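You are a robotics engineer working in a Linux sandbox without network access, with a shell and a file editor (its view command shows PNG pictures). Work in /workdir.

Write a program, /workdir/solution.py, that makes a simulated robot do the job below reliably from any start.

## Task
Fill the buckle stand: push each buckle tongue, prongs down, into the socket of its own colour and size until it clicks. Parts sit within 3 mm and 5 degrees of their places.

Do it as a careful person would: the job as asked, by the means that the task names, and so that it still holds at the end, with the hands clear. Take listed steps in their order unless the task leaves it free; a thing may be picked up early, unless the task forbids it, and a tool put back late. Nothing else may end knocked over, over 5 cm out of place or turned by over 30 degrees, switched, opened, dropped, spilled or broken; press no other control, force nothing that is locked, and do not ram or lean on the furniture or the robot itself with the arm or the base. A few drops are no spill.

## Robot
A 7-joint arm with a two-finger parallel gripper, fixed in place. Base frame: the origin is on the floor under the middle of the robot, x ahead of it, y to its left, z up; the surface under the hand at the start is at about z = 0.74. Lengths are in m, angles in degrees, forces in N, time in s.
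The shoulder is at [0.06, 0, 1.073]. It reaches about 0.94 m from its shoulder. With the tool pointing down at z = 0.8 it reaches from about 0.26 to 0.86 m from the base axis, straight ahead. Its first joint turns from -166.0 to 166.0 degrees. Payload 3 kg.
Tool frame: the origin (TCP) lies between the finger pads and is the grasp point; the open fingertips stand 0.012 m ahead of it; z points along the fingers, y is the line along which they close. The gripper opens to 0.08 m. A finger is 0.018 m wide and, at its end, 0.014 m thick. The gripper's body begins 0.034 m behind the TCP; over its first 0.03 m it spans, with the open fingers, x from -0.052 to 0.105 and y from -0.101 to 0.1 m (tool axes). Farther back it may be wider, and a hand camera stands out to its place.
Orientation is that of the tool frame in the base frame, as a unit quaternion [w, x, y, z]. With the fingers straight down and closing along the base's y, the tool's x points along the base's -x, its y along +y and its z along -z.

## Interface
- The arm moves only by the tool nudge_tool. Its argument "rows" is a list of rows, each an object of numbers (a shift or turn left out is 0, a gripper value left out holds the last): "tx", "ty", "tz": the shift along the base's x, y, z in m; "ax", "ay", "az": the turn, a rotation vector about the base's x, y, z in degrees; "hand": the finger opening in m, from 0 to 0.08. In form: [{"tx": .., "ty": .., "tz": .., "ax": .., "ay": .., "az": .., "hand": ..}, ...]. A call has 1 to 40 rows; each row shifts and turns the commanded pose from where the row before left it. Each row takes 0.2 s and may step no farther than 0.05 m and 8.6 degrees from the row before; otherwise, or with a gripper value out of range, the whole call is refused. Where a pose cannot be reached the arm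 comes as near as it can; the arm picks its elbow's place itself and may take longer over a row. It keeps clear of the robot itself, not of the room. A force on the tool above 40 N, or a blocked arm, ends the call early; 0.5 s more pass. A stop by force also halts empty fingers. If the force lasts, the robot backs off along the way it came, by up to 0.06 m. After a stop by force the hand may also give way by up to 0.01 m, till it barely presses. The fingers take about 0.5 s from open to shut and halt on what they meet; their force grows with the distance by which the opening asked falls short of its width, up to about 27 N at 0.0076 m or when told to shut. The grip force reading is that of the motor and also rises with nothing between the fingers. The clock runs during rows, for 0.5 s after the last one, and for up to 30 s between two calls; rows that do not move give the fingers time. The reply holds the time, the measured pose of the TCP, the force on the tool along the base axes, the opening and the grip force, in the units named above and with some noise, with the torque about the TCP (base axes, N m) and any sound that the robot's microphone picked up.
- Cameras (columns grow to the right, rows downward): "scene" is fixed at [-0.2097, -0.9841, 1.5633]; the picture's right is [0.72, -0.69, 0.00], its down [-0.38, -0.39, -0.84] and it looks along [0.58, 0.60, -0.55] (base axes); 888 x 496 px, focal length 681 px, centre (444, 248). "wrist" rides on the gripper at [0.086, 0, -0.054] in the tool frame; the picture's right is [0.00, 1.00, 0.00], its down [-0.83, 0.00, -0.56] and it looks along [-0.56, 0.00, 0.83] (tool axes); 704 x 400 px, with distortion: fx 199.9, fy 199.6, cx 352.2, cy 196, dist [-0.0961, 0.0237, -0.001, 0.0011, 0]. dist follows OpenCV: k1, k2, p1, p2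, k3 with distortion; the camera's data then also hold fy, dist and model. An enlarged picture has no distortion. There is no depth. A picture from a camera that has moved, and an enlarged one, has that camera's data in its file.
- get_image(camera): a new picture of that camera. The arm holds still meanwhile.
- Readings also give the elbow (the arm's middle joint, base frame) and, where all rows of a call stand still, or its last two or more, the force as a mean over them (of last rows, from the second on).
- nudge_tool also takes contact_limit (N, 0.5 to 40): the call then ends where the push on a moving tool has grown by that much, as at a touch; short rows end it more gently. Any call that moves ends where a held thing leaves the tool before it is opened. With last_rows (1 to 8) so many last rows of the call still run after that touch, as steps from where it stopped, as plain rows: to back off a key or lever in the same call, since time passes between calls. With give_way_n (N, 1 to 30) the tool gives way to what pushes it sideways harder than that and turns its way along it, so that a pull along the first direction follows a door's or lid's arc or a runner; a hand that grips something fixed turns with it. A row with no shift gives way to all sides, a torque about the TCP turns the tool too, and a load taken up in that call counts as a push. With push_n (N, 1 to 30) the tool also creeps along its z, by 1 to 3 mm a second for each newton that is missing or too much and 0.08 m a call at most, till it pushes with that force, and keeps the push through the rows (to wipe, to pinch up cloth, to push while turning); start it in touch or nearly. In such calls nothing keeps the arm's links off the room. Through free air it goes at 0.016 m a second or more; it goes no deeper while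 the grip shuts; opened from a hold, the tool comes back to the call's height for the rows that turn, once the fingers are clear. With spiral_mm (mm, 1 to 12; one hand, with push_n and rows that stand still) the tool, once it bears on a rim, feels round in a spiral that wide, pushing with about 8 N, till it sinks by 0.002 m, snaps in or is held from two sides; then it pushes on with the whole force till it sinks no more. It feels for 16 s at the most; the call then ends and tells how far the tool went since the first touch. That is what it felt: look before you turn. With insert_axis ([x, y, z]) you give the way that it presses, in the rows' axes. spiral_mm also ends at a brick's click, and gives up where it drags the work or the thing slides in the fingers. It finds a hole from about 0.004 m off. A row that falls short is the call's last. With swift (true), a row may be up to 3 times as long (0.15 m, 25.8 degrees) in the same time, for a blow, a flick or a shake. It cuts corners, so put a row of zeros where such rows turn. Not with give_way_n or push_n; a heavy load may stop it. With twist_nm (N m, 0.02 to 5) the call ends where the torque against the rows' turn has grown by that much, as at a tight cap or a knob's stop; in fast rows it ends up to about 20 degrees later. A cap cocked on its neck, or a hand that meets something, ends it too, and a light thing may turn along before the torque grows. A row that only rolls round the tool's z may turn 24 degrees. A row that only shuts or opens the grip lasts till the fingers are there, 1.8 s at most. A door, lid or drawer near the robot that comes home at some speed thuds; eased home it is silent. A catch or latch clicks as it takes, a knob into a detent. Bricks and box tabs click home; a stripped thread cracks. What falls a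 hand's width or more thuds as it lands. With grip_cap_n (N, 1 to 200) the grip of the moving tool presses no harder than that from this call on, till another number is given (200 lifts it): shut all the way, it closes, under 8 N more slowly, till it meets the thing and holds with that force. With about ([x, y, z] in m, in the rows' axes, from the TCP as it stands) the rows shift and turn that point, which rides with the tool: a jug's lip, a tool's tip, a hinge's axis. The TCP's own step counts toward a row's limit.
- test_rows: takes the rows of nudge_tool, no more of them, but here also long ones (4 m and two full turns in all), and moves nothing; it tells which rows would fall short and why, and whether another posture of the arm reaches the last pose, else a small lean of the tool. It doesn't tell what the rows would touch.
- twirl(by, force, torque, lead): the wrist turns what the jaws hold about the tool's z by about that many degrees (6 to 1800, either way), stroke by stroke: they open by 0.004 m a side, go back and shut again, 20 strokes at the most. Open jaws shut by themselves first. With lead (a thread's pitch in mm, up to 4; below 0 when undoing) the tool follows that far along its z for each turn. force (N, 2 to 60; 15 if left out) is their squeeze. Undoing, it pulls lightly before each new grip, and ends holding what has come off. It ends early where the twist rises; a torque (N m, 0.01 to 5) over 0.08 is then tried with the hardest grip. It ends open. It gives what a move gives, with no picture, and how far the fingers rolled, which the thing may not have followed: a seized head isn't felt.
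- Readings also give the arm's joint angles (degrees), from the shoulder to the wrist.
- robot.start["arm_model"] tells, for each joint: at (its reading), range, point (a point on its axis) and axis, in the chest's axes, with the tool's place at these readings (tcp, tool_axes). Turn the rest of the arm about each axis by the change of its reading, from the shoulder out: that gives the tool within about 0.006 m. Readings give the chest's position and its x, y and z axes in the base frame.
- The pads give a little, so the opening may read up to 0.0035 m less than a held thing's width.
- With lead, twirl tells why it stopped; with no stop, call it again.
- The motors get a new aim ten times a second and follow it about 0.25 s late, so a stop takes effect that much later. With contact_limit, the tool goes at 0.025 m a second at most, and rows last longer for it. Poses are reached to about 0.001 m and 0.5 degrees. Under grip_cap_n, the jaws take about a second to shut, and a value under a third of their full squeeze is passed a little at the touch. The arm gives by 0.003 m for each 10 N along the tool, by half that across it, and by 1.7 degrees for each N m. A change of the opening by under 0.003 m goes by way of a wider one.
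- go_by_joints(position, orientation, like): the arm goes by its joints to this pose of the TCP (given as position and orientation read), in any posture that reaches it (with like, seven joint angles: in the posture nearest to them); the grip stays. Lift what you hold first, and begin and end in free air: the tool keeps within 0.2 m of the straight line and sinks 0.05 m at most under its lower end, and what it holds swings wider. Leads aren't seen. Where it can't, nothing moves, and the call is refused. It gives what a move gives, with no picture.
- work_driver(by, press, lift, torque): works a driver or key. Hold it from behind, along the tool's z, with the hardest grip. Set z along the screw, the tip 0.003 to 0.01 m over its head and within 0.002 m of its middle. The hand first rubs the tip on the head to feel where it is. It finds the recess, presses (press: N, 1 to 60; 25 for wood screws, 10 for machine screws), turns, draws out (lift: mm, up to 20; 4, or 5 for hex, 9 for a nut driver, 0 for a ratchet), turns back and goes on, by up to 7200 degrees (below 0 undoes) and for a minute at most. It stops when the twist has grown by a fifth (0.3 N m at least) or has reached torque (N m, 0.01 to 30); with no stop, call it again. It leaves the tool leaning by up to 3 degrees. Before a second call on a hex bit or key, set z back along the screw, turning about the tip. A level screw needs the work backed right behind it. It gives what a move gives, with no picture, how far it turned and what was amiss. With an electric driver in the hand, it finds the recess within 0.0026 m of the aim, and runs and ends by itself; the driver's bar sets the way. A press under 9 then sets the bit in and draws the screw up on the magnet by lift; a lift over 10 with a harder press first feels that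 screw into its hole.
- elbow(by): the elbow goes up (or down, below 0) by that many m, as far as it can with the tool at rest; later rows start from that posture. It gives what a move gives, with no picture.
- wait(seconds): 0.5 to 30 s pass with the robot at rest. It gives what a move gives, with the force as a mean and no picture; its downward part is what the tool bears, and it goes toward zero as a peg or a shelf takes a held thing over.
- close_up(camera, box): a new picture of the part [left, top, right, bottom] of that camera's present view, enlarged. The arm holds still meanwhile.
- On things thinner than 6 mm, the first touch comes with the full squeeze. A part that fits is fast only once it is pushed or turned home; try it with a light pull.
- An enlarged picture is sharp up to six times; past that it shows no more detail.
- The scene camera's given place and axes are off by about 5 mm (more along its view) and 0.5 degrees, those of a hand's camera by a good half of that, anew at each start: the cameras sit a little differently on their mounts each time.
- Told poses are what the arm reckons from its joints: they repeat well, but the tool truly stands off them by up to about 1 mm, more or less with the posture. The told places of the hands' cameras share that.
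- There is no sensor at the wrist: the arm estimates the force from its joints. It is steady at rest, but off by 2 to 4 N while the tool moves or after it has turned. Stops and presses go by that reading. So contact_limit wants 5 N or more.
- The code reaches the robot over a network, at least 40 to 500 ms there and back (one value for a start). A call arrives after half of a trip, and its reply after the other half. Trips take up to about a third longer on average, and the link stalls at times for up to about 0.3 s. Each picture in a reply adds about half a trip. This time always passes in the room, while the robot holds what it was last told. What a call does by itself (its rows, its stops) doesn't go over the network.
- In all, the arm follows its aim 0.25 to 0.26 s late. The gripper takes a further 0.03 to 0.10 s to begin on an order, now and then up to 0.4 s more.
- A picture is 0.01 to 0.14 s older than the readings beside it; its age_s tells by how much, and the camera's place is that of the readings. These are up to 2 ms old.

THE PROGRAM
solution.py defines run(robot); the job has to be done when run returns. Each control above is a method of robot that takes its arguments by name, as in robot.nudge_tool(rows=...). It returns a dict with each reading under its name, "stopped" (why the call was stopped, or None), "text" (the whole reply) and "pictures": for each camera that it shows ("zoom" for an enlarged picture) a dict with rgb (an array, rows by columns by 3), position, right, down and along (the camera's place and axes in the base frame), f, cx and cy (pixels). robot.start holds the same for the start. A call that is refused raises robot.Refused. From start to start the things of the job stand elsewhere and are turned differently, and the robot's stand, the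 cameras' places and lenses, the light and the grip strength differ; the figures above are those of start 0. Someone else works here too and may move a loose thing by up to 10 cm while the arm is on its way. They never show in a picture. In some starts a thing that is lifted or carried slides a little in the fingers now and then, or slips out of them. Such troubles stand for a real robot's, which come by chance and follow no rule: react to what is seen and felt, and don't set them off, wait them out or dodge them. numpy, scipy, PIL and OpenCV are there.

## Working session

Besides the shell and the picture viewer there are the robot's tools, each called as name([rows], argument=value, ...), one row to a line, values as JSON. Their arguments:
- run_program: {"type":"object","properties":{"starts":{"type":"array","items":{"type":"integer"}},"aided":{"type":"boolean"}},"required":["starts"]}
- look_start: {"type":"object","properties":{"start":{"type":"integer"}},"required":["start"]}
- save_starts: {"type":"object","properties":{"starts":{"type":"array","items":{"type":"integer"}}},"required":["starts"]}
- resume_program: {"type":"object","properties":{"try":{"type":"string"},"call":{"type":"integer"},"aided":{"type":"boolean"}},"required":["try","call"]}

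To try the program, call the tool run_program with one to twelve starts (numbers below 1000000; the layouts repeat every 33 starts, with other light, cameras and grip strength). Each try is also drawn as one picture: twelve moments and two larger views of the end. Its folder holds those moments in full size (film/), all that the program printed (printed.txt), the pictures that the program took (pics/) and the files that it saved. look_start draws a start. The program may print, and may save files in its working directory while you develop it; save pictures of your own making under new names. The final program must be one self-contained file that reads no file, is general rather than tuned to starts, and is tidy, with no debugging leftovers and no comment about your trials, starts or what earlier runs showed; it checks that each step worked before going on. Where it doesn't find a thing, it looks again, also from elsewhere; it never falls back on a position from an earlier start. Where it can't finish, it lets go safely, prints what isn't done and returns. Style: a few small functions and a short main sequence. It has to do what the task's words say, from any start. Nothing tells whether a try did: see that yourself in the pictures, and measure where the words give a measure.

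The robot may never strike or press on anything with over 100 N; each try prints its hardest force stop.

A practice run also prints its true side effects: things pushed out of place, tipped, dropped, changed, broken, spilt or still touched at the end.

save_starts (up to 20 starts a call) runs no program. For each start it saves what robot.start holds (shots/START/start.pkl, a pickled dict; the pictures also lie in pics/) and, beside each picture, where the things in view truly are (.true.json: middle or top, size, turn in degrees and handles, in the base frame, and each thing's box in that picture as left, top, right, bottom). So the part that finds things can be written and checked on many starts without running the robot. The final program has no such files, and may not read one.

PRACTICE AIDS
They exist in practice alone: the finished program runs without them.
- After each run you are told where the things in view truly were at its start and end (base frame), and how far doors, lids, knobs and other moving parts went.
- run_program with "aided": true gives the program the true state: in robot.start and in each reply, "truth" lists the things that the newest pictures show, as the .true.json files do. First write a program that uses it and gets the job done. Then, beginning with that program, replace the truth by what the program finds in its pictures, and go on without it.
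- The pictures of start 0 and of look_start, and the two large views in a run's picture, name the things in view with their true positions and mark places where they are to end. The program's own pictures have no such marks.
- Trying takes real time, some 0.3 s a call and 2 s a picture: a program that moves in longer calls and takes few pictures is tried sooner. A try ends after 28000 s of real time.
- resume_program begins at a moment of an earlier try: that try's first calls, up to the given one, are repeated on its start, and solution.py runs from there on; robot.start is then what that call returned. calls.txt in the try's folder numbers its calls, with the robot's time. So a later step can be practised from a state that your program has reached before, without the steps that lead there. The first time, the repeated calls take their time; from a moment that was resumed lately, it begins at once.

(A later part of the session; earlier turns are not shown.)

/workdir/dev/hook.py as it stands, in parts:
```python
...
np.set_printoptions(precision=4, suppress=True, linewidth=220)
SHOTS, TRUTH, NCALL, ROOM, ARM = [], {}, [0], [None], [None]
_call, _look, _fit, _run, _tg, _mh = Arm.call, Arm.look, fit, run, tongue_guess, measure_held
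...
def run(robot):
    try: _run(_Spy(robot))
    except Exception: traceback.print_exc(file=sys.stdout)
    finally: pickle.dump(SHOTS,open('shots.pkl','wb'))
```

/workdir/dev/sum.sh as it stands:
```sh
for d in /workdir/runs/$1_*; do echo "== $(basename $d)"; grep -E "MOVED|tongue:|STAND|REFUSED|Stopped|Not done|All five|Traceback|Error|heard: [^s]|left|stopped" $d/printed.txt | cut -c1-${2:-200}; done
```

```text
268 t390 insert/grip 1x{hand0.066} p[0.4891 0.2407 0.8434] e[ 0. 0. -0.1] F[-0.1 -1.2 0.7] g0.0665 q[ -66 75 71 146 -144 40 71]   
269 t391 insert/move 2x{tx-0.014, ty-0.0107, tz0.0177, az-0.0501} p[0.4613 0.2196 0.8795] e[0.2 0.2 0.5] F[-0.2 -1.4 -0.2] g0.0665 q[ -74 70 77 153 -139 39 70]   
270 t393 lookou/travel/swing [ -67 42 78 150 -101 18 49] p[0.4467 0.2287 0.8945] e[-0.5 0.1 0.1] F[-1.6 -0.8 0. ] g0.0665 q[ -67 41 78 150 -101 18 49]   
271 t395 lookou/travel/swing [-34 -2 75 149 -63 42 28] p[0.4325 0.2378 0.9099] e[-0.3 -0.1 0.3] F[-0.2 -2.9 0.9] g0.0665 q[-31 -2 72 149 -63 42 27]   
272 t397 lookou/travel/swing [ -7 -5 48 147 -29 41 7] p[0.4187 0.2474 0.9248] e[ 0.3 0.2 -0. ] F[-1.9 -3. 0.6] g0.0665 q[ -9 -5 49 147 -29 41 6]   
273 t399 lookou/travel/swing [ 10 -9 27 150 6 39 -14] p[0.404 0.2565 0.9399] e[ 0.1 -0.1 -0.1] F[-1.3 -1.7 1.7] g0.0665 q[ 10 -9 27 150 6 38 -15]   
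All five tongues are home.

start 30: the program ran to its end; ended at 298 s after 261 calls; force stops 0; side effects: none; picture: runs/014_start30/film.png
truly, at the start (base frame, m): buckle stand middle [0.399, -0.528, 0.781], turned 45.0 degrees; orange buckle tongue middle [0.137, -0.719, 0.746], turned -135.0 degrees; green buckle tongue middle [0.354, -0.333, 0.746], turned -163.0 degrees; red buckle tongue middle [0.315, -0.832, 0.747], turned -162.0 degrees; blue buckle tongue middle [0.583, -0.343, 0.747], turned -113.0 degrees; black buckle tongue middle [0.177, -0.623, 0.748], turned -134.0 degrees
truly, at the end (base frame, m): buckle stand middle [0.399, -0.528, 0.781], turned 45.0 degrees; orange buckle tongue middle [0.305, -0.622, 0.805], turned 46.0 degrees; green buckle tongue middle [0.342, -0.585, 0.807], turned 45.0 degrees; red buckle tongue middle [0.383, -0.544, 0.81], turned 46.0 degrees; blue buckle tongue middle [0.429, -0.498, 0.812], turned 45.0 degrees; black buckle tongue middle [0.481, -0.445, 0.817], turned 45.0 degrees; leaflet middle [0.539, -0.671, 0.873], turned -133.0 degrees
ign/move 3x{tx0.0148, ty-0.0147, tz-0.0024, ax1.6652, ay1.7246} p[ 0.4755 -0.44 0.8916] e[ 0.5 -0.3 0.4] F[-1.9 0.4 1. ] g0.0574 q[ 0 30 -40 122 110 10 -92]  TIP [0.3 0.5 6.4] sh 44.8 Fy -1.6 
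   248 wrist insert/align/measur fit black 0.89 moved [ 0.  0. -0.] [-0.  0.  0.]
   held [ 9.3  0.2 24. ] lean 52.4 x [-0.003  1.     0.003] tries 1 best 0.89
   249 wrist insert/align/measur fit stand 0.62 moved [ 0.2  0.1 -0.6] [-0.   0.   0.2]
250 t284 insert/align/move 1x{tx-0.0002, ty0.0005, tz-0.0006, az0.1768} p[ 0.4753 -0.4389 0.8904] e[ 0.5 0.3 -0.2] F[-0.9 -1.6 2. ] g0.0574 q[ 1 30 -41 122 111 10 -92]  TIP [0.7 0.1 5.8] sh 44.2 Fy 0.5 
   251 wrist insert/align/measur fit black 0.87 moved [-0. -0.  0.] [-0.2 -0.   0.1]
   held [ 9.3  0.2 24. ] lean 52.6 x [-0.002  1.     0.002] tries 1 best 0.87
   252 wrist insert/align/measur fit stand 0.76 moved [0.  0.2 0.3] [-0.   0.   0.1]
253 t285 insert/enter/move 1x{tx-0.0001, ty0.0002, tz-0.0027, ax0.1154, ay0.1408} p[ 0.4751 -0.4389 0.8881] e[0.4 0.1 0.2] F[-1.1 -1.6 0.7] g0.0574 q[ 1 31 -41 122 112 11 -93]  TIP [0.5 0.4 3.2] sh 41.6 Fy 0.4 
254 t288 insert/enter/move 8x{tz-0.0019}{contact_limit7} p[ 0.4749 -0.4394 0.873 ] e[ 0.2 -0.4 0.1] F[-0.6 0.7 0.6] g0.0574 q[ 1 33 -41 121 116 12 -96]  TIP [ -0.1   0.6 -11.9] sh 26.5 Fy -0.9 
255 t290 insert/press/move 10x{tz-0.0028}{contact_limit25} p[ 0.4746 -0.4387 0.8467] e[-0.1 0.3 2.2] F[-1.3 1.6 5.2] g0.0574 q[ 0 37 -41 120 122 14 -101]  TIP [  0.1   0.2 -38.2] sh 0.2 Fy -2.0 ['heard: snap']
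256 t291 insert/move 1x{tx-0.0001, ty0.0003, tz0.0022, ax-0.2825, ay-0.2548} p[ 0.4746 -0.4387 0.8467] e[0. 0. 0.] F[-0.1 -0.2 0.4] g0.0574 q[ 0 37 -41 120 123 14 -101]  TIP [  0.2   0.3 -38.2] sh 0.2 Fy 0.1 
257 t292 insert/grip 1x{hand0.066} p[ 0.4746 -0.4387 0.8466] e[ 0. 0. -0.1] F[-0.7 -0.7 0.1] g0.0662 q[ 0 37 -41 120 123 14 -101]   
258 t293 insert/move 2x{tx-0.0108, ty0.0107, tz0.0198, ay-0.0501} p[ 0.4531 -0.4171 0.8865] e[0.1 0.2 0.2] F[ 0.7 0.5 -0.4] g0.0662 q[ 4 27 -43 127 120 11 -102]   
259 t294 lookou/travel/swing [ -8 19 -40 131 83 22 -76] p[ 0.419 -0.4428 0.9044] e[-0.3 0.5 0.3] F[ 0.9 1.2 -0.5] g0.0662 q[-10 18 -39 131 83 21 -76]   
260 t296 lookou/travel/swing [-22 16 -36 128 46 36 -50] p[ 0.3846 -0.4696 0.9221] e[-0.7 -0.3 0.1] F[ 3. -1.2 -0.4] g0.0662 q[-21 16 -37 128 47 36 -50]   
261 t298 lookou/travel/swing [-32 16 -28 121 10 46 -23] p[ 0.3514 -0.4956 0.9401] e[ 0. -0.2 0.1] F[1.6 0.6 0.2] g0.0662 q[-32 16 -28 121 11 46 -24]   
All five tongues are home.

start 32: the program ran to its end; ended at 286 s after 219 calls; force stops 0; side effects: none; picture: runs/014_start32/film.png
truly, at the start (base frame, m): buckle stand middle [0.686, 0.196, 0.781], turned -53.0 degrees; orange buckle tongue middle [0.784, -0.102, 0.746], turned 5.0 degrees; green buckle tongue middle [0.349, 0.276, 0.746], turned -27.0 degrees; red buckle tongue middle [0.934, 0.034, 0.747], turned -103.0 degrees; blue buckle tongue middle [0.461, 0.306, 0.747], turned -56.0 degrees; black buckle tongue middle [0.556, 0.124, 0.748], turned -22.0 degrees
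truly, at the end (base frame, m): buckle stand middle [0.685, 0.196, 0.781], turned -53.0 degrees; orange buckle tongue middle [0.605, 0.302, 0.805], turned 127.0 degrees; green buckle tongue middle [0.636, 0.26, 0.807], turned 128.0 degrees; red buckle tongue middle [0.672, 0.213, 0.81], turned 127.0 degrees; blue buckle tongue middle [0.711, 0.162, 0.812], turned 127.0 degrees; black buckle tongue middle [0.756, 0.103, 0.817], turned 127.0 degrees; leaflet middle [0.841, 0.317, 0.873], turned -46.0 degrees
29 95 31 -45]   
204 t266 insert/align/travel/swing [ 12 23 -7 124 97 28 -82] p[0.6603 0.0706 0.8732] e[ 0. -0.2 -0.1] F[0.5 1.3 2. ] g0.0573 q[ 11 23 -6 124 96 28 -82]   
205 t268 insert/align/travel/swing [ 15 24 -10 118 98 25 -120] p[0.6991 0.0608 0.8956] e[ 0. 0.5 -0.1] F[0.1 0.9 2.2] g0.0573 q[ 12 24 -7 118 97 24 -120]   
   206 wrist insert/align/measur fit black 0.89 moved [ 0.   0.1 -0. ] [-0.1 -0.  -0.1]
   held [ 9.8 -1.3 19.8] lean 45.7 x [-0.011  1.    -0.004] tries 1 best 0.89
   207 wrist insert/align/measur fit stand 0.73 moved [-0.6 -0.6  0.4] [ 0.   0.  -0.1]
208 t270 insert/align/move 3x{tx0.0164, ty0.0127, tz-0.0029} p[0.748 0.0991 0.8863] e[-0.3 0.6 -0.8] F[0.5 0.5 3.3] g0.0573 q[ 15 32 -6 107 94 22 -113]  TIP [-0.8  0.3  5.2] sh 43.6 Fy 0.7 
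   209 wrist insert/align/measur fit black 0.86 moved [ 0.  -0.1  0. ] [ 0.   0.  -0.1]
   held [ 9.8 -1.3 19.8] lean 45.7 x [-0.012  1.    -0.002] tries 1 best 0.86
211 t272 insert/enter/move 1x{tx0.0001, ty-0.0003, tz-0.0033} p[0.7482 0.0986 0.8834] e[-0.1 0.4 -0.3] F[1.1 0.1 3.6] g0.0573 q[ 14 33 -6 107 94 22 -113]  TIP [-0.5  0.2  2.7] sh 41.1 Fy 0.9 
212 t274 insert/enter/move 8x{tz-0.0019}{contact_limit7} p[0.7485 0.098 0.8679] e[ 0.2 -0.2 -0.8] F[0.9 0.4 0.4] g0.0573 q[ 14 34 -6 106 96 22 -116]  TIP [  0.2   0.1 -12.8] sh 25.6 Fy 1.0 
213 t277 insert/press/move 10x{tz-0.0028}{contact_limit25} p[0.749 0.0978 0.8425] e[ 0.7 -0.4 2.2] F[ 1. -0.3 3. ] g0.0573 q[ 15 38 -7 105 101 23 -120]  TIP [  0.6   0.6 -38.2] sh 0.2 Fy 0.6 ['heard: snap']
214 t278 insert/move 1x{tx0.0007, ty-0.0004, tz0.0022, ax0.3412, ay-0.1343, az-0.1605} p[0.749 0.0978 0.8426] e[0. 0. 0.1] F[-0.9 0.9 -0.5] g0.0573 q[ 15 38 -7 105 101 23 -120]  TIP [  0.6   0.6 -38.1] sh 0.3 Fy -0.2 
215 t279 insert/grip 1x{hand0.066} p[0.749 0.0978 0.8425] e[0. 0. 0.] F[-0.7 1.4 -0.5] g0.0663 q[ 15 38 -7 105 101 23 -120]   
216 t280 insert/move 2x{tx-0.0139, ty-0.0106, tz0.0179} p[0.7212 0.0773 0.8784] e[0. 0.7 0.2] F[-0.5 0.8 -1.2] g0.0663 q[ 14 30 -8 113 99 24 -120]   
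217 t282 lookou/travel/swing [ 13 25 -7 116 66 32 -90] p[0.6996 0.0967 0.9001] e[ 0.5 -0.2 0.7] F[-0.4 -0.1 -1.7] g0.0663 q[ 13 25 -7 116 66 32 -90]   
218 t284 lookou/travel/swing [ 12 22 -5 114 33 40 -61] p[0.6763 0.1176 0.9196] e[-0.3 0.3 -0.1] F[-1. -0.2 -2.8] g0.0663 q[ 13 22 -6 115 33 40 -61]   
219 t286 lookou/travel/swing [ 14 19 -1 113 0 48 -31] p[0.6537 0.1378 0.9405] e[-0.3 0.2 0.5] F[-0.7 0.7 -3.4] g0.0663 q[ 13 19 0 113 0 48 -32]   
All five tongues are home.
```

```bash
cd /workdir && for d in runs/014_*; do cp $d/printed.txt $d/log.txt; done; sed -i 's/printed.txt/log.txt/' dev/sum.sh && python - <<'EOF'
f='/workdir/dev/hook.py'
s=open(f).read()
s=s.replace("SHOTS, TRUTH,","_LOG=open('log.txt','w') if __name__!='offline' else sys.stdout\n_print=print\ndef print(*a):\n    _print(*a,file=_LOG,flush=True)\n    if sys._getframe(1).f_code.co_name in('reporting','run','_run'): _print(*a)\nSHOTS, TRUTH,",1)
s=s.replace("traceback.print_exc(file=sys.stdout)","print(traceback.format_exc())")
open(f,'w').write(s)
EOF
bash dev/sum.sh 014 230
```

```text
== 014_start11
   86 scene pick/find_t/spot_t STAND UPDATE [-0.6  4.3  1. ] [-0.  -0.  -0.1]
89 REFUSED go_by_joints {'position': [0.25525656277399034, 0.42477938695772627, 0.858851276964491], 'orientation': [0.39411074766769555, -0.27653653771178843, 0.8743926157890966, 0.06034745509702916], 'like': [150.27413354968527, 
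91 REFUSED go_by_joints {'position': [0.25525656277399034, 0.42477938695772627, 0.858851276964491], 'orientation': [0.39411074766769555, -0.27653653771178843, 0.8743926157890966, 0.06034745509702916], 'like': [150.27413354968527, 
92 REFUSED go_by_joints {'position': [0.28088240642736195, 0.45772359100792026, 0.8590492146852776], 'orientation': [0.3971685893133241, -0.2716644227810606, 0.8722303686365573, 0.0875770351521023], 'like': [145.68706677484263, 57
red tongue: the robot refused: it found no way there; nothing moved
96 REFUSED go_by_joints {'position': [0.195958268466085, 0.3735126705516705, 0.8588180518256596], 'orientation': [0.3705136070777159, -0.266197368858817, 0.8894502552048575, 0.027145373434837246], 'like': [157.46217902361798, 44.7
97 REFUSED go_by_joints {'position': [0.2486539228946556, 0.43532990699267865, 0.8580356400199841], 'orientation': [0.3847204965501532, -0.2599950833141029, 0.8824646335088806, 0.0751589435312472], 'like': [149.281089511809, 52.57
98 REFUSED go_by_joints {'position': [0.2777909195469409, 0.4628520388216453, 0.8585293154957048], 'orientation': [0.392038720336226, -0.26302037763741176, 0.8764260125962064, 0.09488607458063564], 'like': [145.1905447559045, 56.4
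red tongue: the robot refused: it found no way there; nothing moved
102 REFUSED go_by_joints {'position': [0.195958268466085, 0.3735126705516705, 0.8588180518256596], 'orientation': [0.3705136070777159, -0.266197368858817, 0.8894502552048575, 0.027145373434837246], 'like': [157.46217902361798, 44.
103 REFUSED go_by_joints {'position': [0.2486539228946556, 0.43532990699267865, 0.8580356400199841], 'orientation': [0.3847204965501532, -0.2599950833141029, 0.8824646335088806, 0.0751589435312472], 'like': [149.281089511809, 52.5
104 REFUSED go_by_joints {'position': [0.2777909195469409, 0.4628520388216453, 0.8585293154957048], 'orientation': [0.392038720336226, -0.26302037763741176, 0.8764260125962064, 0.09488607458063564], 'like': [145.1905447559045, 56.
red tongue: the robot refused: it found no way there; nothing moved
108 REFUSED go_by_joints {'position': [0.195958268466085, 0.3735126705516705, 0.8588180518256596], 'orientation': [0.3705136070777159, -0.266197368858817, 0.8894502552048575, 0.027145373434837246], 'like': [157.46217902361798, 44.
109 REFUSED go_by_joints {'position': [0.2486539228946556, 0.43532990699267865, 0.8580356400199841], 'orientation': [0.3847204965501532, -0.2599950833141029, 0.8824646335088806, 0.0751589435312472], 'like': [149.281089511809, 52.5
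110 REFUSED go_by_joints {'position': [0.2777909195469409, 0.4628520388216453, 0.8585293154957048], 'orientation': [0.392038720336226, -0.26302037763741176, 0.8764260125962064, 0.09488607458063564], 'like': [145.1905447559045, 56.
red tongue: the robot refused: it found no way there; nothing moved
114 REFUSED go_by_joints {'position': [0.23753045641691295, 0.4159193423779411, 0.8595401007000134], 'orientation': [0.396162275836321, -0.2839808056244947, 0.8714144036117014, 0.055202268242459385], 'like': [154.0604174360925, 53
115 REFUSED go_by_joints {'position': [0.27042900269092973, 0.45370957695176173, 0.8591438380624151], 'orientation': [0.3973906417044576, -0.2757443774089393, 0.8712410100473905, 0.08357522733847941], 'like': [147.58020871804626, 
blue tongue: the robot refused: it found no way there; nothing moved
118 REFUSED go_by_joints {'position': [0.23753045641691295, 0.4159193423779411, 0.8595401007000134], 'orientation': [0.396162275836321, -0.2839808056244947, 0.8714144036117014, 0.055202268242459385], 'like': [154.0604174360925, 53
119 REFUSED go_by_joints {'position': [0.27042900269092973, 0.45370957695176173, 0.8591438380624151], 'orientation': [0.3973906417044576, -0.2757443774089393, 0.8712410100473905, 0.08357522733847941], 'like': [147.58020871804626, 
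blue tongue: the robot refused: it found no way there; nothing moved
122 REFUSED go_by_joints {'position': [0.23753045641691295, 0.4159193423779411, 0.8595401007000134], 'orientation': [0.396162275836321, -0.2839808056244947, 0.8714144036117014, 0.055202268242459385], 'like': [154.0604174360925, 53
123 REFUSED go_by_joints {'position': [0.27042900269092973, 0.45370957695176173, 0.8591438380624151], 'orientation': [0.3973906417044576, -0.2757443774089393, 0.8712410100473905, 0.08357522733847941], 'like': [147.58020871804626, 
blue tongue: the robot refused: it found no way there; nothing moved
126 REFUSED go_by_joints {'position': [0.23753045641691295, 0.4159193423779411, 0.8595401007000134], 'orientation': [0.396162275836321, -0.2839808056244947, 0.8714144036117014, 0.055202268242459385], 'like': [154.0604174360925, 53
127 REFUSED go_by_joints {'position': [0.27042900269092973, 0.45370957695176173, 0.8591438380624151], 'orientation': [0.3973906417044576, -0.2757443774089393, 0.8712410100473905, 0.08357522733847941], 'like': [147.58020871804626, 
blue tongue: the robot refused: it found no way there; nothing moved
192 t265 let_go/move 18x{tz-0.0029}{contact_limit6} p[0.5454 0.2633 0.755 ] e[-0.1 -0.1 3.9] F[ 0.7 -0.6 2. ] g0.0396 q[ -10 42 29 125 -68 11 -149] stopped in row 18: the force on the tool changed by as much as was asked; the comm
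249 t350 let_go/move 18x{tz-0.0029}{contact_limit6} p[0.2519 0.5712 0.7561] e[ 0.4 -1.1 4.1] F[ 0.4 -1. 1.4] g0.0522 q[ 80 50 0 92 -34 67 -34] stopped in row 18: the force on the tool changed by as much as was asked; the commanded
All five tongues are home.
== 014_start12
92 t114 insert/grip 1x{hand0.041} p[0.6104 0.3124 0.8278] e[0.1 0.2 0. ] F[ 0.2 -0.1 0.4] g0.0405 q[ 57 35 -26 116 129 23 -129]   ['heard: pop']
161 t208 let_go/move 18x{tz-0.0029}{contact_limit6} p[0.3194 0.5271 0.7548] e[-0.5 -0.6 4.1] F[ 0.2 -0.8 -0.1] g0.0524 q[ 96 44 -31 115 43 32 78] stopped in row 18: the force on the tool changed by as much as was asked; the comman
All five tongues are home.
== 014_start17
orange tongue: there was no click
65 t102 let_go/move 18x{tz-0.0029}{contact_limit6} p[ 0.5853 -0.2491 0.7561] e[0.2 0.6 5.3] F[ 1.1 -0.1 1.4] g0.0275 q[ -71 52 34 114 -116 2 -116] stopped in row 18: the force on the tool changed by as much as was asked; the comma
165 t253 let_go/move 18x{tz-0.0029}{contact_limit6} p[ 0.5629 -0.2476 0.7549] e[-0.1 0.7 5.1] F[-0.3 -0.2 0.8] g0.0394 q[ -68 44 32 124 -65 12 -160] stopped in row 18: the force on the tool changed by as much as was asked; the com
225 t343 let_go/move 18x{tz-0.0029}{contact_limit6} p[0.6001 0.0812 0.7555] e[0.6 0.7 5.1] F[-0.5 -1.6 1.7] g0.0454 q[ -18 37 23 124 -35 25 -145] stopped in row 18: the force on the tool changed by as much as was asked; the comman
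All five tongues are home.
== 014_start18
123 t167 let_go/move 18x{tz-0.0029}{contact_limit6} p[0.6017 0.1414 0.7563] e[0.1 0.3 5.6] F[ 0.1 -0.6 2.9] g0.0396 q[ -1 36 16 124 61 15 62] stopped in row 18: the force on the tool changed by as much as was asked; the commanded 
All five tongues are home.
== 014_start2
   108 MOVED red [0.109, -0.828, 0.747] 175.0 -> [0.117, -0.829, 0.747] 159.0 tilt 87
116 t149 let_go/move 18x{tz-0.0029}{contact_limit6} p[ 0.044 -0.6296 0.7579] e[0.7 1.1 5.9] F[-0.7 -1. 1.4] g0.0536 q[-100 63 0 68 26 87 23] stopped in row 18: the force on the tool changed by as much as was asked; the commanded p
All five tongues are home.
== 014_start21
91 t121 insert/move 1x{tx-0.0001, ty-0.0005, tz0.0021, ay-0.4758, az0.0915} p[ 0.6597 -0.1774 0.8288] e[0.1 0.4 0. ] F[-0.3 -0.8 1.2] g0.0325 q[ 2 32 -16 116 128 20 -133]  TIP [  0.2   0.5 -26.6] sh 0.2 Fy -0.3 ['heard: pop']
121 t170 let_go/move 18x{tz-0.0029}{contact_limit6} p[ 0.5001 -0.3425 0.7557] e[-0.2 -0.8 4.6] F[ 1.8 -1. 0.8] g0.0437 q[ -81 44 33 124 -66 12 -164] stopped in row 18: the force on the tool changed by as much as was asked; the com
   154 scene pick/find_t/spot_t STAND UPDATE [3.  3.9 0.3] [ 0.2  0.  -0.1]
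All five tongues are home.
== 014_start28
   138 scene pick/find_t/spot_t STAND UPDATE [-0.6  4.4  1.2] [ 0.   0.  -0.2]
   152 wrist pick/find_t/spot_t STAND UPDATE [ 14.5 -14.3   0. ] [ 0.   0.  -0.2]
   170 scene insert/align/find_s STAND UPDATE [-13.7  12.    0. ] [0.  0.  0.1]
171 REFUSED go_by_joints {'position': [0.37119011400613, 0.21552884422839735, 0.9362454454232411], 'orientation': [0.279163340447837, -0.1506811524070514, 0.8986077413521758, 0.3030959366953457], 'like': [-92.96967520896723, 77.65
173 REFUSED go_by_joints {'position': [0.37119011400613, 0.21552884422839735, 0.9362454454232411], 'orientation': [0.279163340447837, -0.1506811524070514, 0.8986077413521758, 0.3030959366953457], 'like': [-92.96967520896723, 77.65
174 REFUSED go_by_joints {'position': [0.3786555609787191, 0.22237064113914323, 0.9303073808383775], 'orientation': [0.2935435780151148, -0.18874609741713086, 0.901664927295943, 0.25535746983452196], 'like': [-88.93483760448362, 7
blue tongue: the robot refused: it found no way there; nothing moved
181 t260 let_go/move 18x{tz-0.0029}{contact_limit6} p[0.1885 0.5074 0.7566] e[ 0.3 -0.2 5.2] F[3.1 0.1 1.5] g0.0452 q[ 75 31 5 132 -136 38 -17] stopped in row 18: the force on the tool changed by as much as was asked; the commande
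236 t345 let_go/move 18x{tz-0.0029}{contact_limit6} p[0.6079 0.1064 0.7564] e[ 0.1 -0.2 5. ] F[-1.2 0.4 0.6] g0.0578 q[ 23 40 -2 114 -62 52 -33] stopped in row 18: the force on the tool changed by as much as was asked; the command
All five tongues are home.
== 014_start3
162 t217 let_go/move 18x{tz-0.0029}{contact_limit6} p[0.601 0.16 0.7561] e[ 1.4 -0.5 6.1] F[ 0.8 -0.2 1.7] g0.0524 q[ 31 45 -4 103 -42 64 -33] stopped in row 18: the force on the tool changed by as much as was asked; the commanded
All five tongues are home.
== 014_start30
   116 MOVED red [0.315, -0.832, 0.747] -162.0 -> [0.322, -0.841, 0.747] -142.0 tilt 89
125 t148 let_go/move 18x{tz-0.0029}{contact_limit6} p[ 0.265 -0.4991 0.7586] e[0.3 0.3 7.7] F[-1.7 0.3 2.8] g0.0394 q[-78 34 3 128 108 42 21] stopped in row 17: the force on the tool changed by as much as was asked; the commanded 
177 t205 let_go/move 18x{tz-0.0029}{contact_limit6} p[ 0.5294 -0.2977 0.7563] e[ 0.6 -0.1 5.4] F[ 1.7 -1.4 0.6] g0.0456 q[-25 56 -4 80 -7 88 -13] stopped in row 18: the force on the tool changed by as much as was asked; the comman
All five tongues are home.
== 014_start32
   118 MOVED red [0.934, 0.034, 0.747] -103.0 -> [0.943, 0.039, 0.749] -84.0 tilt 93
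All five tongues are home.
== 014_start4
All five tongues are home.
== 014_start6
155 t185 let_go/move 18x{tz-0.0029}{contact_limit6} p[0.4527 0.4225 0.7561] e[-0.2 0.5 4.3] F[-2.3 -2.2 2.3] g0.0455 q[ 52 53 -1 84 -14 79 -16] stopped in row 18: the force on the tool changed by as much as was asked; the commande
All five tongues are home.
```

```bash
cd /workdir && f() { grep -E "^ ?($2) t" runs/014_start$1/log.txt | sed -E 's/ p\[[^]]*\]//; s/ q\[[^]]*\]//' | cut -c1-250; echo; }; f 12 "8[7-9]|9[0-3]"; f 21 "8[7-9]|9[0-3]"; f 17 "4[0-9]|5[0-9]"; f 6 "21[3-9]|22[0-6]"; grep -h -o "heard: [a-z, ]*" runs/014*/log.txt | sort | uniq -c
```

```text
88 t108 insert/enter/move 1x{tz-0.0036, ay0.052, az0.6313} e[-0.5 0.4 -0.3] F[-0.1 -0.4 -3.2] g0.0326  TIP [ 0.6 -0.   2.7] sh 29.5 Fy -0.4 
89 t110 insert/enter/move 8x{tz-0.0019}{contact_limit7} e[-0.3 -0. 0. ] F[-1.2 -0.2 0.5] g0.0326  TIP [  0.2  -0.2 -12. ] sh 14.8 Fy -1.0 
90 t112 insert/press/move 6x{tz-0.0028}{contact_limit25} e[-1. -0.4 2.8] F[-5.2 -2.2 7.2] g0.0326  TIP [  0.3  -0.5 -25.9] sh 0.9 Fy -5.2 ['heard: snap']
91 t113 insert/move 1x{tx-0.001, ty-0.0004, tz0.0028, ax0.433, ay-0.4489, az-0.2841} e[-0.1 0. -0.1] F[-1.2 -1.6 0.6] g0.0326  TIP [  0.2  -0.4 -25.9] sh 0.8 Fy -2.0 
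92 t114 insert/grip 1x{hand0.041} e[0.1 0.2 0. ] F[ 0.2 -0.1 0.4] g0.0405   ['heard: pop']
93 t115 insert/move 2x{tx-0.012, ty-0.0125, tz0.0179, az-0.0689} e[-0.2 0. -0.3] F[-0.2 1.2 -1.3] g0.0405   

88 t116 insert/enter/move 1x{tz-0.0035, ay-0.1309, az-0.1254} e[-0. 0. 0.3] F[-1.5 1.5 -2.1] g0.0325  TIP [ 0.1 -0.   3.3] sh 30.0 Fy -1.5 
89 t118 insert/enter/move 8x{tz-0.0019}{contact_limit7} e[ 0.1 -0.4 -0.4] F[-0.1 -0.2 -1.4] g0.0325  TIP [  0.5   0.1 -12.4] sh 14.3 Fy -0.1 
90 t120 insert/press/move 6x{tz-0.0028}{contact_limit25} e[-0.1 -0.5 2.1] F[-0.9 -0.1 6.4] g0.0325  TIP [  0.5   0.2 -26.6] sh 0.2 Fy -0.9 ['heard: snap']
91 t121 insert/move 1x{tx-0.0001, ty-0.0005, tz0.0021, ay-0.4758, az0.0915} e[0.1 0.4 0. ] F[-0.3 -0.8 1.2] g0.0325  TIP [  0.2   0.5 -26.6] sh 0.2 Fy -0.3 ['heard: pop']
92 t122 insert/grip 1x{hand0.041} e[ 0. 0.2 -0.1] F[ 0.7 -1.2 1.2] g0.0415   
93 t124 insert/move 2x{tx-0.0173, ty-0.0005, tz0.018, ax-0.0615, ay-0.0752, az-0.1492} e[ 0.2 -0.1 -0.3] F[ 2.9 0.1 -0.2] g0.0415   

40 t59 insert/align/travel/swing [-62 48 42 90 -44 70 93] e[ 0.3 -0.1 0.7] F[-0.9 -1.2 -0.9] g0.0275   
41 t60 insert/align/travel/swing [-69 42 56 113 -77 60 97] e[-0.3 0.4 0.1] F[-2.7 -1.4 -1.4] g0.0275   
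42 t62 insert/align/travel/swing [ -78 43 66 128 -114 44 102] e[-0.2 -0.2 0.1] F[-2. -1.5 -2. ] g0.0275   
43 t64 insert/align/travel/swing [ -79 53 71 131 -153 38 106] e[-0.4 0.3 0.3] F[-2.6 -1.8 -3.4] g0.0275   
44 t66 insert/align/travel/swing [ -69 61 65 121 -153 40 106] e[0.4 0.1 0.5] F[-2.7 -2.5 -3.2] g0.0275   
47 t69 insert/align/move 3x{tx0.024, ty-0.004, tz-0.0036, ax-0.1022, ay-0.4474, az0.0903} e[-0.4 -0.4 -0.1] F[-2.2 -1.7 -3.7] g0.0275  TIP [ 0.4 -0.3  5.9] sh 30.3 Fy -1.9 
50 t71 insert/enter/move 1x{tx0.001, ty-0.0006, tz-0.0032, ay-0.213} e[ 0.4 0.5 -0.3] F[-2.5 -2.3 -4.1] g0.0275  TIP [-0.7  0.2  2.7] sh 27.1 Fy -2.1 
51 t74 insert/enter/move 8x{tz-0.0019}{contact_limit7} e[ 0.1 0.5 -0.4] F[0.2 0.1 1.2] g0.0275  TIP [ -0.6  -0.1 -12.4] sh 12.0 Fy 0.2 
52 t76 insert/press/move 5x{tz-0.0029}{contact_limit25} e[0.2 0.4 3.5] F[-1.5 -0.5 9.5] g0.0275  TIP [ -0.6   0.2 -22.9] sh 1.5 Fy -1.4 
53 t77 insert/press/move 2x{tz-0.002}{contact_limit25} e[0.1 0.4 7.4] F[-3.1 -0.5 17.6] g0.0275  TIP [ -0.7   0.3 -22.9] sh 1.5 Fy -3.0 
54 t78 insert/press/move 2x{tz-0.002}{contact_limit25} e[ 0.1 0.4 11.3] F[-3.2 -1. 26.7] g0.0275  TIP [ -0.7   0.4 -23. ] sh 1.4 Fy -3.0 
55 t79 insert/press/move 2x{tz-0.002}{contact_limit25} e[-0. 0.4 15.3] F[-4. -1.1 34.8] g0.0275  TIP [ -0.7   0.5 -23. ] sh 1.4 Fy -3.8 
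56 t82 insert/move 11x{tz0.0049}{contact_limit10} e[0.2 0. 0.1] F[-0.2 0.4 -0.5] g0.0275  TIP [-0.2  0.1 15.1] sh 39.5 Fy -0.3 
57 t84 let_go/travel/swing [ -71 63 68 116 -151 33 98] e[-0.4 0.1 -0.1] F[ 0.9 1.3 -1.6] g0.0275   
58 t86 let_go/travel/swing [ -74 55 63 118 -142 25 60] e[0.1 0. 0.1] F[ 0.1 0. -2.1] g0.0275   
59 t88 let_go/travel/swing [ -75 48 58 120 -134 18 23] e[-0.3 0.2 0.5] F[-0.1 -1.5 -3.1] g0.0275   

213 t251 insert/align/travel/swing [ 13 32 -4 107 82 30 -112] e[-0. -0.1 -0.4] F[ 4. 10.5 -11.6] g0.0575   
216 t253 insert/align/move 3x{tx0.0132, ty0.0164, tz-0.0029, az0.0584} e[ 0.3 0.4 -0.3] F[ 4. 11.6 -12.2] g0.0575  TIP [0.  0.4 5.7] sh 44.1 Fy 11.6 
219 t254 insert/align/move 1x{tx-0.0004, ty-0.0003, tz0.003, ax1.334, ay-0.6092, az-0.0809} e[-0.3 0.3 -0.2] F[ 5.1 12.1 -10. ] g0.0575  TIP [-0.3  0.2  5.8] sh 44.2 Fy 12.7 
222 t255 insert/enter/move 1x{ty-0.0002, tz-0.0028, ax0.0586, ay-0.0552, az-0.0968} e[-0.1 0.3 0.4] F[ 4.3 12.3 -10.2] g0.0575  TIP [-0.2  0.3  3.4] sh 41.8 Fy 12.3 
223 t258 insert/enter/move 8x{tz-0.0019}{contact_limit7} e[-0.1 -0.3 -0.1] F[ 0.5 -0.2 0.7] g0.0575  TIP [  0.1  -0.2 -12.1] sh 26.3 Fy 0.2 
224 t260 insert/press/move 10x{tz-0.0028}{contact_limit25} e[-0.4 -0.4 2.9] F[-2.4 -2.6 4.3] g0.0575  TIP [  0.   -0.4 -37.5] sh 0.9 Fy -3.5 
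225 t261 insert/press/move 2x{tz-0.002}{contact_limit25} e[-0.8 -0.6 6.2] F[-7.1 -2.3 9.7] g0.0575  TIP [ -0.4  -0.5 -38.1] sh 0.3 Fy -6.2 ['heard: snap']
226 t262 insert/move 1x{tx-0.0008, ty-0.0006, tz0.0062, ax0.3371, ay-0.1971} e[0. 0. 0.] F[-0.2 -0.3 -0.9] g0.0575  TIP [ -0.4  -0.5 -38.1] sh 0.3 Fy -0.4 

      2 heard: pop
     60 heard: snap
```

```bash
cd /workdir && grep -h -E "press/move" runs/014*/log.txt | sed -E 's/ p\[[^]]*\]//; s/ q\[[^]]*\]//; s/.*move //; s/\{contact_limit25\}//; s/  */ /g' | sort -t g -k2 | cut -c1-150
```

```text
5x{tz-0.0029} e[-0.1 0.1 3.3] F[-1.6 -2.5 5. ] g0.027 TIP [ -0.2 0.3 -23. ] sh 1.4 Fy -2.7 ['heard: snap']
5x{tz-0.0029} e[-0.1 -0.4 1.7] F[-0.6 -1.7 4.5] g0.027 TIP [ 0.2 0.1 -24.6] sh -0.2 Fy -1.5 ['heard: snap']
5x{tz-0.0029} e[-0.1 -0.3 2.8] F[-0.9 0.2 9. ] g0.0271 TIP [ 0.3 0.4 -23.5] sh 0.9 Fy -0.9 ['heard: snap']
5x{tz-0.0029} e[ 0.4 -0.5 1.9] F[-2.7 -2.1 4.6] g0.0273 TIP [ 0.5 0.6 -24.5] sh -0.1 Fy -2.7 ['heard: snap']
5x{tz-0.0029} e[0.2 0. 1.9] F[0.8 0. 4.3] g0.0274 TIP [ -0. 0.6 -24.4] sh -0.0 Fy 0.8 ['heard: snap']
5x{tz-0.0029} e[-0.1 0.1 2.3] F[-2.2 -2.6 5.3] g0.0274 TIP [ -0.2 0.3 -24.1] sh 0.3 Fy -3.4 ['heard: snap']
5x{tz-0.0029} e[-0.4 -0.4 3. ] F[ 0.3 -2.5 11.3] g0.0274 TIP [ 0.4 0.4 -23.3] sh 1.1 Fy 2.1 ['heard: snap']
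5x{tz-0.0029} e[-0.5 -1. 2.6] F[-3.8 -4.5 9.6] g0.0274 TIP [ 0.5 -0.7 -23.7] sh 0.7 Fy -5.8 ['heard: snap']
5x{tz-0.0029} e[0.2 0.4 1.5] F[-0.6 1.5 2.9] g0.0274 TIP [ 0.5 0.2 -24.8] sh -0.4 Fy -1.5 ['heard: snap']
5x{tz-0.0029} e[0.2 0.4 3.5] F[-1.5 -0.5 9.5] g0.0275 TIP [ -0.6 0.2 -22.9] sh 1.5 Fy -1.4 
2x{tz-0.002} e[0.1 0.4 7.4] F[-3.1 -0.5 17.6] g0.0275 TIP [ -0.7 0.3 -22.9] sh 1.5 Fy -3.0 
2x{tz-0.002} e[ 0.1 0.4 11.3] F[-3.2 -1. 26.7] g0.0275 TIP [ -0.7 0.4 -23. ] sh 1.4 Fy -3.0 
2x{tz-0.002} e[-0. 0.4 15.3] F[-4. -1.1 34.8] g0.0275 TIP [ -0.7 0.5 -23. ] sh 1.4 Fy -3.8 
5x{tz-0.0029} e[ 0.2 -0.1 2.7] F[-1.1 -1.4 7.4] g0.0275 TIP [ 0. 0.5 -23.6] sh 0.8 Fy -0.9 ['heard: snap']
5x{tz-0.0029} e[-1.4 -0.2 2.4] F[-4.5 -2.1 7.6] g0.0275 TIP [ 0.7 -0.8 -24. ] sh 0.4 Fy -4.6 ['heard: snap']
5x{tz-0.0029} e[-0.7 -0.8 2.3] F[-1.8 -4.6 4.9] g0.0276 TIP [ -0.2 -0.9 -24.1] sh 0.3 Fy -4.7 ['heard: snap']
6x{tz-0.0028} e[ 0.5 -0. 1.9] F[-2.1 -0.5 4.8] g0.0321 TIP [ 0.3 0.9 -26.7] sh 0.0 Fy -2.0 ['heard: snap']
6x{tz-0.0028} e[-0.4 0. 3.2] F[ 0.3 2.6 10.3] g0.0322 TIP [ -0.1 -0.3 -25.5] sh 1.3 Fy -0.1 ['heard: snap']
6x{tz-0.0028} e[ 0.1 -0.4 2.2] F[-3.2 2. 4. ] g0.0322 TIP [ -0.5 0.3 -26.5] sh 0.2 Fy -2.8 ['heard: snap']
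6x{tz-0.0028} e[-0.3 -0. 3. ] F[-2.6 0.3 6.4] g0.0323 TIP [ 0.1 0.2 -25.7] sh 1.1 Fy -2.6 ['heard: snap']
6x{tz-0.0028} e[-0.1 -0.9 2.6] F[-0.8 -2.4 8.2] g0.0323 TIP [ 0.7 -0.5 -26.1] sh 0.7 Fy -2.1 ['heard: snap']
6x{tz-0.0028} e[0. 0.3 2.9] F[0.5 0.1 6.1] g0.0324 TIP [ -0.3 0.7 -25.7] sh 1.0 Fy 0.5 ['heard: snap']
6x{tz-0.0028} e[ 0.2 -0.4 2.2] F[-1. -1.5 4.7] g0.0324 TIP [ 0.3 0.3 -26.5] sh 0.3 Fy -1.8 ['heard: snap']
6x{tz-0.0028} e[-0.2 -0.5 3. ] F[-0.2 -1.2 7.5] g0.0324 TIP [ 0.3 0.4 -25.7] sh 1.0 Fy 0.8 ['heard: snap']
6x{tz-0.0028} e[0.1 0.4 1.7] F[-3.1 3.7 5.8] g0.0324 TIP [ 0.4 -0.1 -27. ] sh -0.3 Fy -4.8 ['heard: snap']
6x{tz-0.0028} e[-0.9 -0.2 2. ] F[-3.8 -2.6 4.2] g0.0325 TIP [ -0.6 -0.3 -26.6] sh 0.1 Fy -4.4 ['heard: snap']
6x{tz-0.0028} e[-0.1 -0.5 2.1] F[-0.9 -0.1 6.4] g0.0325 TIP [ 0.5 0.2 -26.6] sh 0.2 Fy -0.9 ['heard: snap']
6x{tz-0.0028} e[-1. -0.4 2.8] F[-5.2 -2.2 7.2] g0.0326 TIP [ 0.3 -0.5 -25.9] sh 0.9 Fy -5.2 ['heard: snap']
7x{tz-0.0029} e[ 0.3 -0.2 1.8] F[-2.2 1.5 2.4] g0.0391 TIP [ -0.4 0.2 -30.2] sh -0.2 Fy -1.9 ['heard: snap']
7x{tz-0.0029} e[-0.2 -0.2 3.4] F[-2.2 0.1 11.9] g0.0391 TIP [ 0.1 0.1 -28.5] sh 1.5 Fy -2.2 ['heard: snap']
7x{tz-0.0029} e[ 0.3 -0.1 1.6] F[-0.3 -0.1 5.1] g0.0391 TIP [ 0.2 0.5 -30.4] sh -0.4 Fy -0.3 ['heard: snap']
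7x{tz-0.0029} e[-0.1 0. 2.9] F[-2.1 -2.3 9.4] g0.0392 TIP [ -0.2 0.1 -29.1] sh 0.9 Fy -3.0 ['heard: snap']
7x{tz-0.0029} e[ 0.3 -0.4 2.5] F[-0.5 -1.7 5.9] g0.0392 TIP [ 0.3 0.1 -29.4] sh 0.6 Fy -1.6 ['heard: snap']
7x{tz-0.0029} e[-1. -0.6 2.4] F[-5.8 -2.9 7.1] g0.0393 TIP [ -0.4 -0.8 -29.6] sh 0.4 Fy -5.9 ['heard: snap']
7x{tz-0.0029} e[-0.5 0.2 3.1] F[-3.5 1.1 6. ] g0.0394 TIP [ -0.2 -0.2 -28.8] sh 1.2 Fy -3.6 ['heard: snap']
7x{tz-0.0029} e[-0.2 0.7 2. ] F[0.5 2.6 5.7] g0.0394 TIP [ 0.3 -0.1 -30. ] sh 0.0 Fy -1.5 ['heard: snap']
7x{tz-0.0029} e[-1. -0.3 2.5] F[-4.9 0.7 7.1] g0.0394 TIP [ 0.5 -0.5 -29.4] sh 0.6 Fy -2.9 ['heard: snap']
7x{tz-0.0029} e[ 0.2 -0.5 2.2] F[-5.2 1.2 6.2] g0.0394 TIP [ 0.5 0.8 -29.7] sh 0.3 Fy -5.2 ['heard: snap']
7x{tz-0.0029} e[ 0.4 -0.5 2.2] F[ 2.3 -1.4 8.6] g0.0395 TIP [ 0.6 0.1 -29.8] sh 0.2 Fy 1.0 ['heard: snap']
7x{tz-0.0029} e[-0.6 -0.3 3. ] F[ 0.2 -2.9 7. ] g0.0396 TIP [ 0.5 0.2 -28.9] sh 1.1 Fy 2.3 ['heard: snap']
8x{tz-0.0029} e[ 0.1 -0.2 2. ] F[-1.3 0.2 5.7] g0.0451 TIP [ -0.4 0.1 -32.8] sh 0.0 Fy -1.2 ['heard: snap']
8x{tz-0.0029} e[-0.2 0.9 1.9] F[-1.4 0.9 5.1] g0.0451 TIP [ 0.5 -0.4 -32.8] sh -0.0 Fy -1.6 ['heard: snap']
8x{tz-0.0029} e[ 0.4 -0.1 1.6] F[-0.4 -0.3 3.9] g0.0452 TIP [ 0.2 0.6 -33.1] sh -0.3 Fy -0.5 ['heard: snap']
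8x{tz-0.0029} e[-0.1 -0.5 2.9] F[ 1.2 0.4 11.4] g0.0452 TIP [ 0.3 -0.3 -31.8] sh 1.0 Fy 1.2 ['heard: snap']
8x{tz-0.0029} e[-1.2 -0.6 2.7] F[-4.4 -4. 8.1] g0.0452 TIP [ 0.3 -1. -32. ] sh 0.8 Fy -5.9 ['heard: snap']
8x{tz-0.0029} e[-0.4 -0.5 2. ] F[-2.4 -0.1 7.5] g0.0453 TIP [ 0.5 0. -32.8] sh 0.0 Fy -2.4 ['heard: snap']
8x{tz-0.0029} e[-0.4 0.2 3. ] F[-1.2 -1.4 8.1] g0.0454 TIP [ -0.2 -0.3 -31.8] sh 1.0 Fy -1.0 ['heard: snap']
8x{tz-0.0029} e[-0.2 -0. 3. ] F[-3.2 -3.4 8.5] g0.0454 TIP [ -0.2 0.1 -31.7] sh 1.1 Fy -4.6 ['heard: snap']
8x{tz-0.0029} e[ 0.3 -0. 2.2] F[ 1.5 -1.2 3.7] g0.0454 TIP [ 0.1 0.1 -32.6] sh 0.2 Fy 0.1 ['heard: snap']
8x{tz-0.0029} e[-0.3 -0.1 3.4] F[-1.2 -1.7 8.4] g0.0455 TIP [ -0. -0.1 -31.3] sh 1.5 Fy -0.9 ['heard: snap']
8x{tz-0.0029} e[-0.9 -0.8 2.7] F[-5. -4.7 6.9] g0.0455 TIP [ -0.3 -0.9 -32.1] sh 0.7 Fy -6.8 ['heard: snap']
8x{tz-0.0029} e[-0.3 -0.4 3.1] F[-1.1 0. 8.3] g0.0455 TIP [ 0.3 0.3 -31.7] sh 1.1 Fy -0.7 ['heard: snap']
10x{tz-0.0028} e[-1. 0.3 3.4] F[-7. 1.6 4.6] g0.0573 TIP [ -0.3 -0.5 -37. ] sh 1.4 Fy -7.2 ['heard: snap']
10x{tz-0.0028} e[ 0.1 -0.5 2.1] F[-0.3 -1.2 1.4] g0.0573 TIP [ 0.5 0.5 -38.2] sh 0.2 Fy -0.3 ['heard: snap']
10x{tz-0.0028} e[ 0.7 -0.4 2.2] F[ 1. -0.3 3. ] g0.0573 TIP [ 0.6 0.6 -38.2] sh 0.2 Fy 0.6 ['heard: snap']
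10x{tz-0.0028} e[-0.1 0.3 2.2] F[-1.3 1.6 5.2] g0.0574 TIP [ 0.1 0.2 -38.2] sh 0.2 Fy -2.0 ['heard: snap']
10x{tz-0.0028} e[ 0. -0.5 2.7] F[-0.2 -4.1 6.9] g0.0574 TIP [ 0.3 -0.1 -37.7] sh 0.7 Fy -2.7 ['heard: snap']
10x{tz-0.0028} e[ 0.6 -0.2 1.9] F[-0.3 -1. 4.3] g0.0575 TIP [ -0.3 1. -38.5] sh -0.1 Fy -0.5 ['heard: snap']
2x{tz-0.002} e[-0.8 -0.6 6.2] F[-7.1 -2.3 9.7] g0.0575 TIP [ -0.4 -0.5 -38.1] sh 0.3 Fy -6.2 ['heard: snap']
10x{tz-0.0028} e[-0.4 -0.4 2.9] F[-2.4 -2.6 4.3] g0.0575 TIP [ 0. -0.4 -37.5] sh 0.9 Fy -3.5 
10x{tz-0.0028} e[-0.3 -0.2 2.8] F[-0.6 1.4 8.4] g0.0575 TIP [ 0.1 0.2 -37.5] sh 0.9 Fy -1.5 ['heard: snap']
10x{tz-0.0028} e[-0.3 -0.2 2.9] F[-2.4 0.7 5.9] g0.0575 TIP [ 0.2 0.1 -37.4] sh 1.0 Fy -2.5 ['heard: snap']
10x{tz-0.0028} e[-1.3 -0.3 2.4] F[-2.4 -0.1 5.2] g0.0575 TIP [ 0.6 -0.6 -38. ] sh 0.4 Fy -1.7 ['heard: snap']
10x{tz-0.0028} e[0. 0.2 2.9] F[-1.3 -2.6 7.9] g0.0576 TIP [ -0.4 0.3 -37.5] sh 0.9 Fy -2.5 ['heard: snap']
10x{tz-0.0028} e[ 0.5 -0.2 2.7] F[-1.6 -1.4 4. ] g0.0576 TIP [ 0.3 0.6 -37.7] sh 0.7 Fy -2.1 ['heard: snap']
```

```bash
cd /workdir && cat > dev/exp_head.py <<'EOF'
import numpy as np
np.set_printoptions(precision=2, suppress=True, linewidth=200)
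class E:
    def __init__(s,robot): s.r=robot; s.p0=np.array(robot.start['position']); s.show('start',robot.start)
    def show(s,tag,r): print(tag,'d',((np.array(r['position'])-s.p0)*1e3).round(1),'F',np.array(r['contact_force']),'T',np.array(r['torque']),'g',r['finger_gap'],r['text'].partition('heard:')[2].strip(),(r['stopped'] or '')[:60])
    def go(s,n=1,k={},**row):
        r=s.r.nudge_tool(rows=[row]*n,**k); s.show(f'{n}x{row}{k or ""}',r); return r
EOF
cat dev/exp_head.py > solution.py; cat >> solution.py <<'EOF'
def run(robot):
    e=E(robot)
    for i in range(8): e.go(tz=0.001)
EOF
```

```text
(no output)
```

resume_program(try="014_start21", call=91)

```text
start 21: the program ran to its end; ended at 129 s after 8 calls; force stops 0; side effects: buckle green is still touched; picture: runs/015_start21/film.png
truly, at the start (base frame, m): buckle stand middle [0.669, -0.258, 0.781], turned -89.0 degrees; orange buckle tongue middle [0.523, -0.479, 0.746], turned -57.0 degrees; green buckle tongue middle [0.577, 0.067, 0.746], turned -118.0 degrees; red buckle tongue middle [0.739, -0.472, 0.747], turned -98.0 degrees; blue buckle tongue middle [0.586, -0.032, 0.747], turned -43.0 degrees; black buckle tongue middle [0.55, -0.187, 0.748], turned -86.0 degrees
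truly, at the end (base frame, m): buckle stand middle [0.669, -0.258, 0.781], turned -89.0 degrees; orange buckle tongue middle [0.668, -0.125, 0.805], turned 91.0 degrees; green buckle tongue middle [0.668, -0.177, 0.815], turned 90.0 degrees; red buckle tongue middle [0.739, -0.472, 0.747], turned -98.0 degrees; blue buckle tongue middle [0.586, -0.032, 0.747], turned -43.0 degrees; black buckle tongue middle [0.55, -0.187, 0.748], turned -86.0 degrees; leaflet middle [0.846, -0.192, 0.873], turned -85.0 degrees
start d [0. 0. 0.] F [-0.3 -0.8  1.2] T [-0.04  0.07 -0.01] g 0.0325 pop 
1x{'tz': 0.001} d [-0.2 -0.2  1.4] F [ 1.6 -1.2  2.6] T [0.06 0.18 0.03] g 0.0325  
1x{'tz': 0.001} d [-0.2  0.1  2.4] F [ 0.8 -1.   0.6] T [0.02 0.1  0.01] g 0.0325  
1x{'tz': 0.001} d [-0.1 -0.3  3.4] F [ 0.7 -0.1  1.5] T [-0.06  0.1  -0.04] g 0.0325  
1x{'tz': 0.001} d [ 0.1 -0.3  4.3] F [ 0.8  0.4 -0.1] T [-0.09  0.   -0.06] g 0.0325  
1x{'tz': 0.001} d [-0.1 -0.2  5.4] F [ 1.7  1.1 -0.6] T [-0.18  0.   -0.06] g 0.0325  
1x{'tz': 0.001} d [ 0.  -0.4  6.5] F [ 2.5  0.8 -1.4] T [-0.05 -0.01 -0.12] g 0.0325  
1x{'tz': 0.001} d [-0.2 -0.1  7.4] F [ 1.9 -0.7 -0.5] T [-0.13 -0.11 -0.07] g 0.0325  
1x{'tz': 0.001} d [-0.1 -0.2  8.2] F [ 2.1 -0.6  0.2] T [-0.12 -0.02 -0.05] g 0.0325
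```

resume_program(try="014_start21", call=90)

```text
start 21: the program ran to its end; ended at 128 s after 8 calls; force stops 0; side effects: buckle green is still touched; picture: runs/016_start21/film.png
truly, at the start (base frame, m): buckle stand middle [0.669, -0.258, 0.781], turned -89.0 degrees; orange buckle tongue middle [0.523, -0.479, 0.746], turned -57.0 degrees; green buckle tongue middle [0.577, 0.067, 0.746], turned -118.0 degrees; red buckle tongue middle [0.739, -0.472, 0.747], turned -98.0 degrees; blue buckle tongue middle [0.586, -0.032, 0.747], turned -43.0 degrees; black buckle tongue middle [0.55, -0.187, 0.748], turned -86.0 degrees
truly, at the end (base frame, m): buckle stand middle [0.669, -0.258, 0.781], turned -89.0 degrees; orange buckle tongue middle [0.668, -0.125, 0.805], turned 91.0 degrees; green buckle tongue middle [0.669, -0.177, 0.813], turned 91.0 degrees; red buckle tongue middle [0.739, -0.472, 0.747], turned -98.0 degrees; blue buckle tongue middle [0.586, -0.032, 0.747], turned -43.0 degrees; black buckle tongue middle [0.55, -0.187, 0.748], turned -86.0 degrees; leaflet middle [0.846, -0.192, 0.873], turned -85.0 degrees
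start d [0. 0. 0.] F [-0.9 -0.1  6.4] T [-0.05 -0.05 -0.03] g 0.0325 snap 
1x{'tz': 0.001} d [0. 0. 0.] F [-1.1 -0.4  3.5] T [-0.2  -0.22  0.1 ] g 0.0325  
1x{'tz': 0.001} d [-0.1  0.   0. ] F [-0.3 -0.2  1.4] T [-0.21 -0.18 -0.01] g 0.0322  
1x{'tz': 0.001} d [-0.1  0.   0. ] F [-1.4 -1.2 -3.5] T [-0.25 -0.26 -0.05] g 0.0325  
1x{'tz': 0.001} d [-0.1  0.   0. ] F [-1.7 -1.5 -5.3] T [-0.25 -0.15 -0.11] g 0.0325  
1x{'tz': 0.001} d [0.  0.  0.1] F [-1.9 -1.4 -9.5] T [-0.33 -0.2  -0.14] g 0.0322  
1x{'tz': 0.001} d [ 0.4 -0.1  5.2] F [-2.7 -1.4  2.5] T [0.06 0.11 0.03] g 0.0322 pop 
1x{'tz': 0.001} d [0.2 0.3 4.5] F [ 1.4 -1.1 -0.6] T [-0.05 -0.02  0.02] g 0.0322  
1x{'tz': 0.001} d [0.3 0.3 5.7] F [ 0.6 -1.2  0.5] T [-0.13 -0.12 -0.02] g 0.0322
```

```bash
cd /workdir && cat dev/exp_head.py > solution.py; cat >> solution.py <<'EOF'
def run(robot):
    e=E(robot)
    print('push harder')
    for i in range(4): e.go(tz=-0.0025)
    e.go(5,tz=0.002)
    print('relief z only'); e.go(tz=0.0021)
    print('rot'); e.go(ay=-0.48); e.go(ay=0.48); e.go(ay=0.48); e.go(ay=-0.48); e.go(ay=-1); e.go(ay=1); e.go(ax=1); e.go(ax=-1)
    print('side'); e.go(tx=0.001); e.go(tx=-0.002); e.go(tx=0.001); e.go(ty=0.001); e.go(ty=-0.002); e.go(ty=0.001)
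    print('pull')
    for i in range(6): e.go(tz=0.001)
    print('again')
    e.go(4,tz=-0.002); e.go(tz=-0.002); e.go(2,tz=0.002)
EOF
```

```text
(no output)
```

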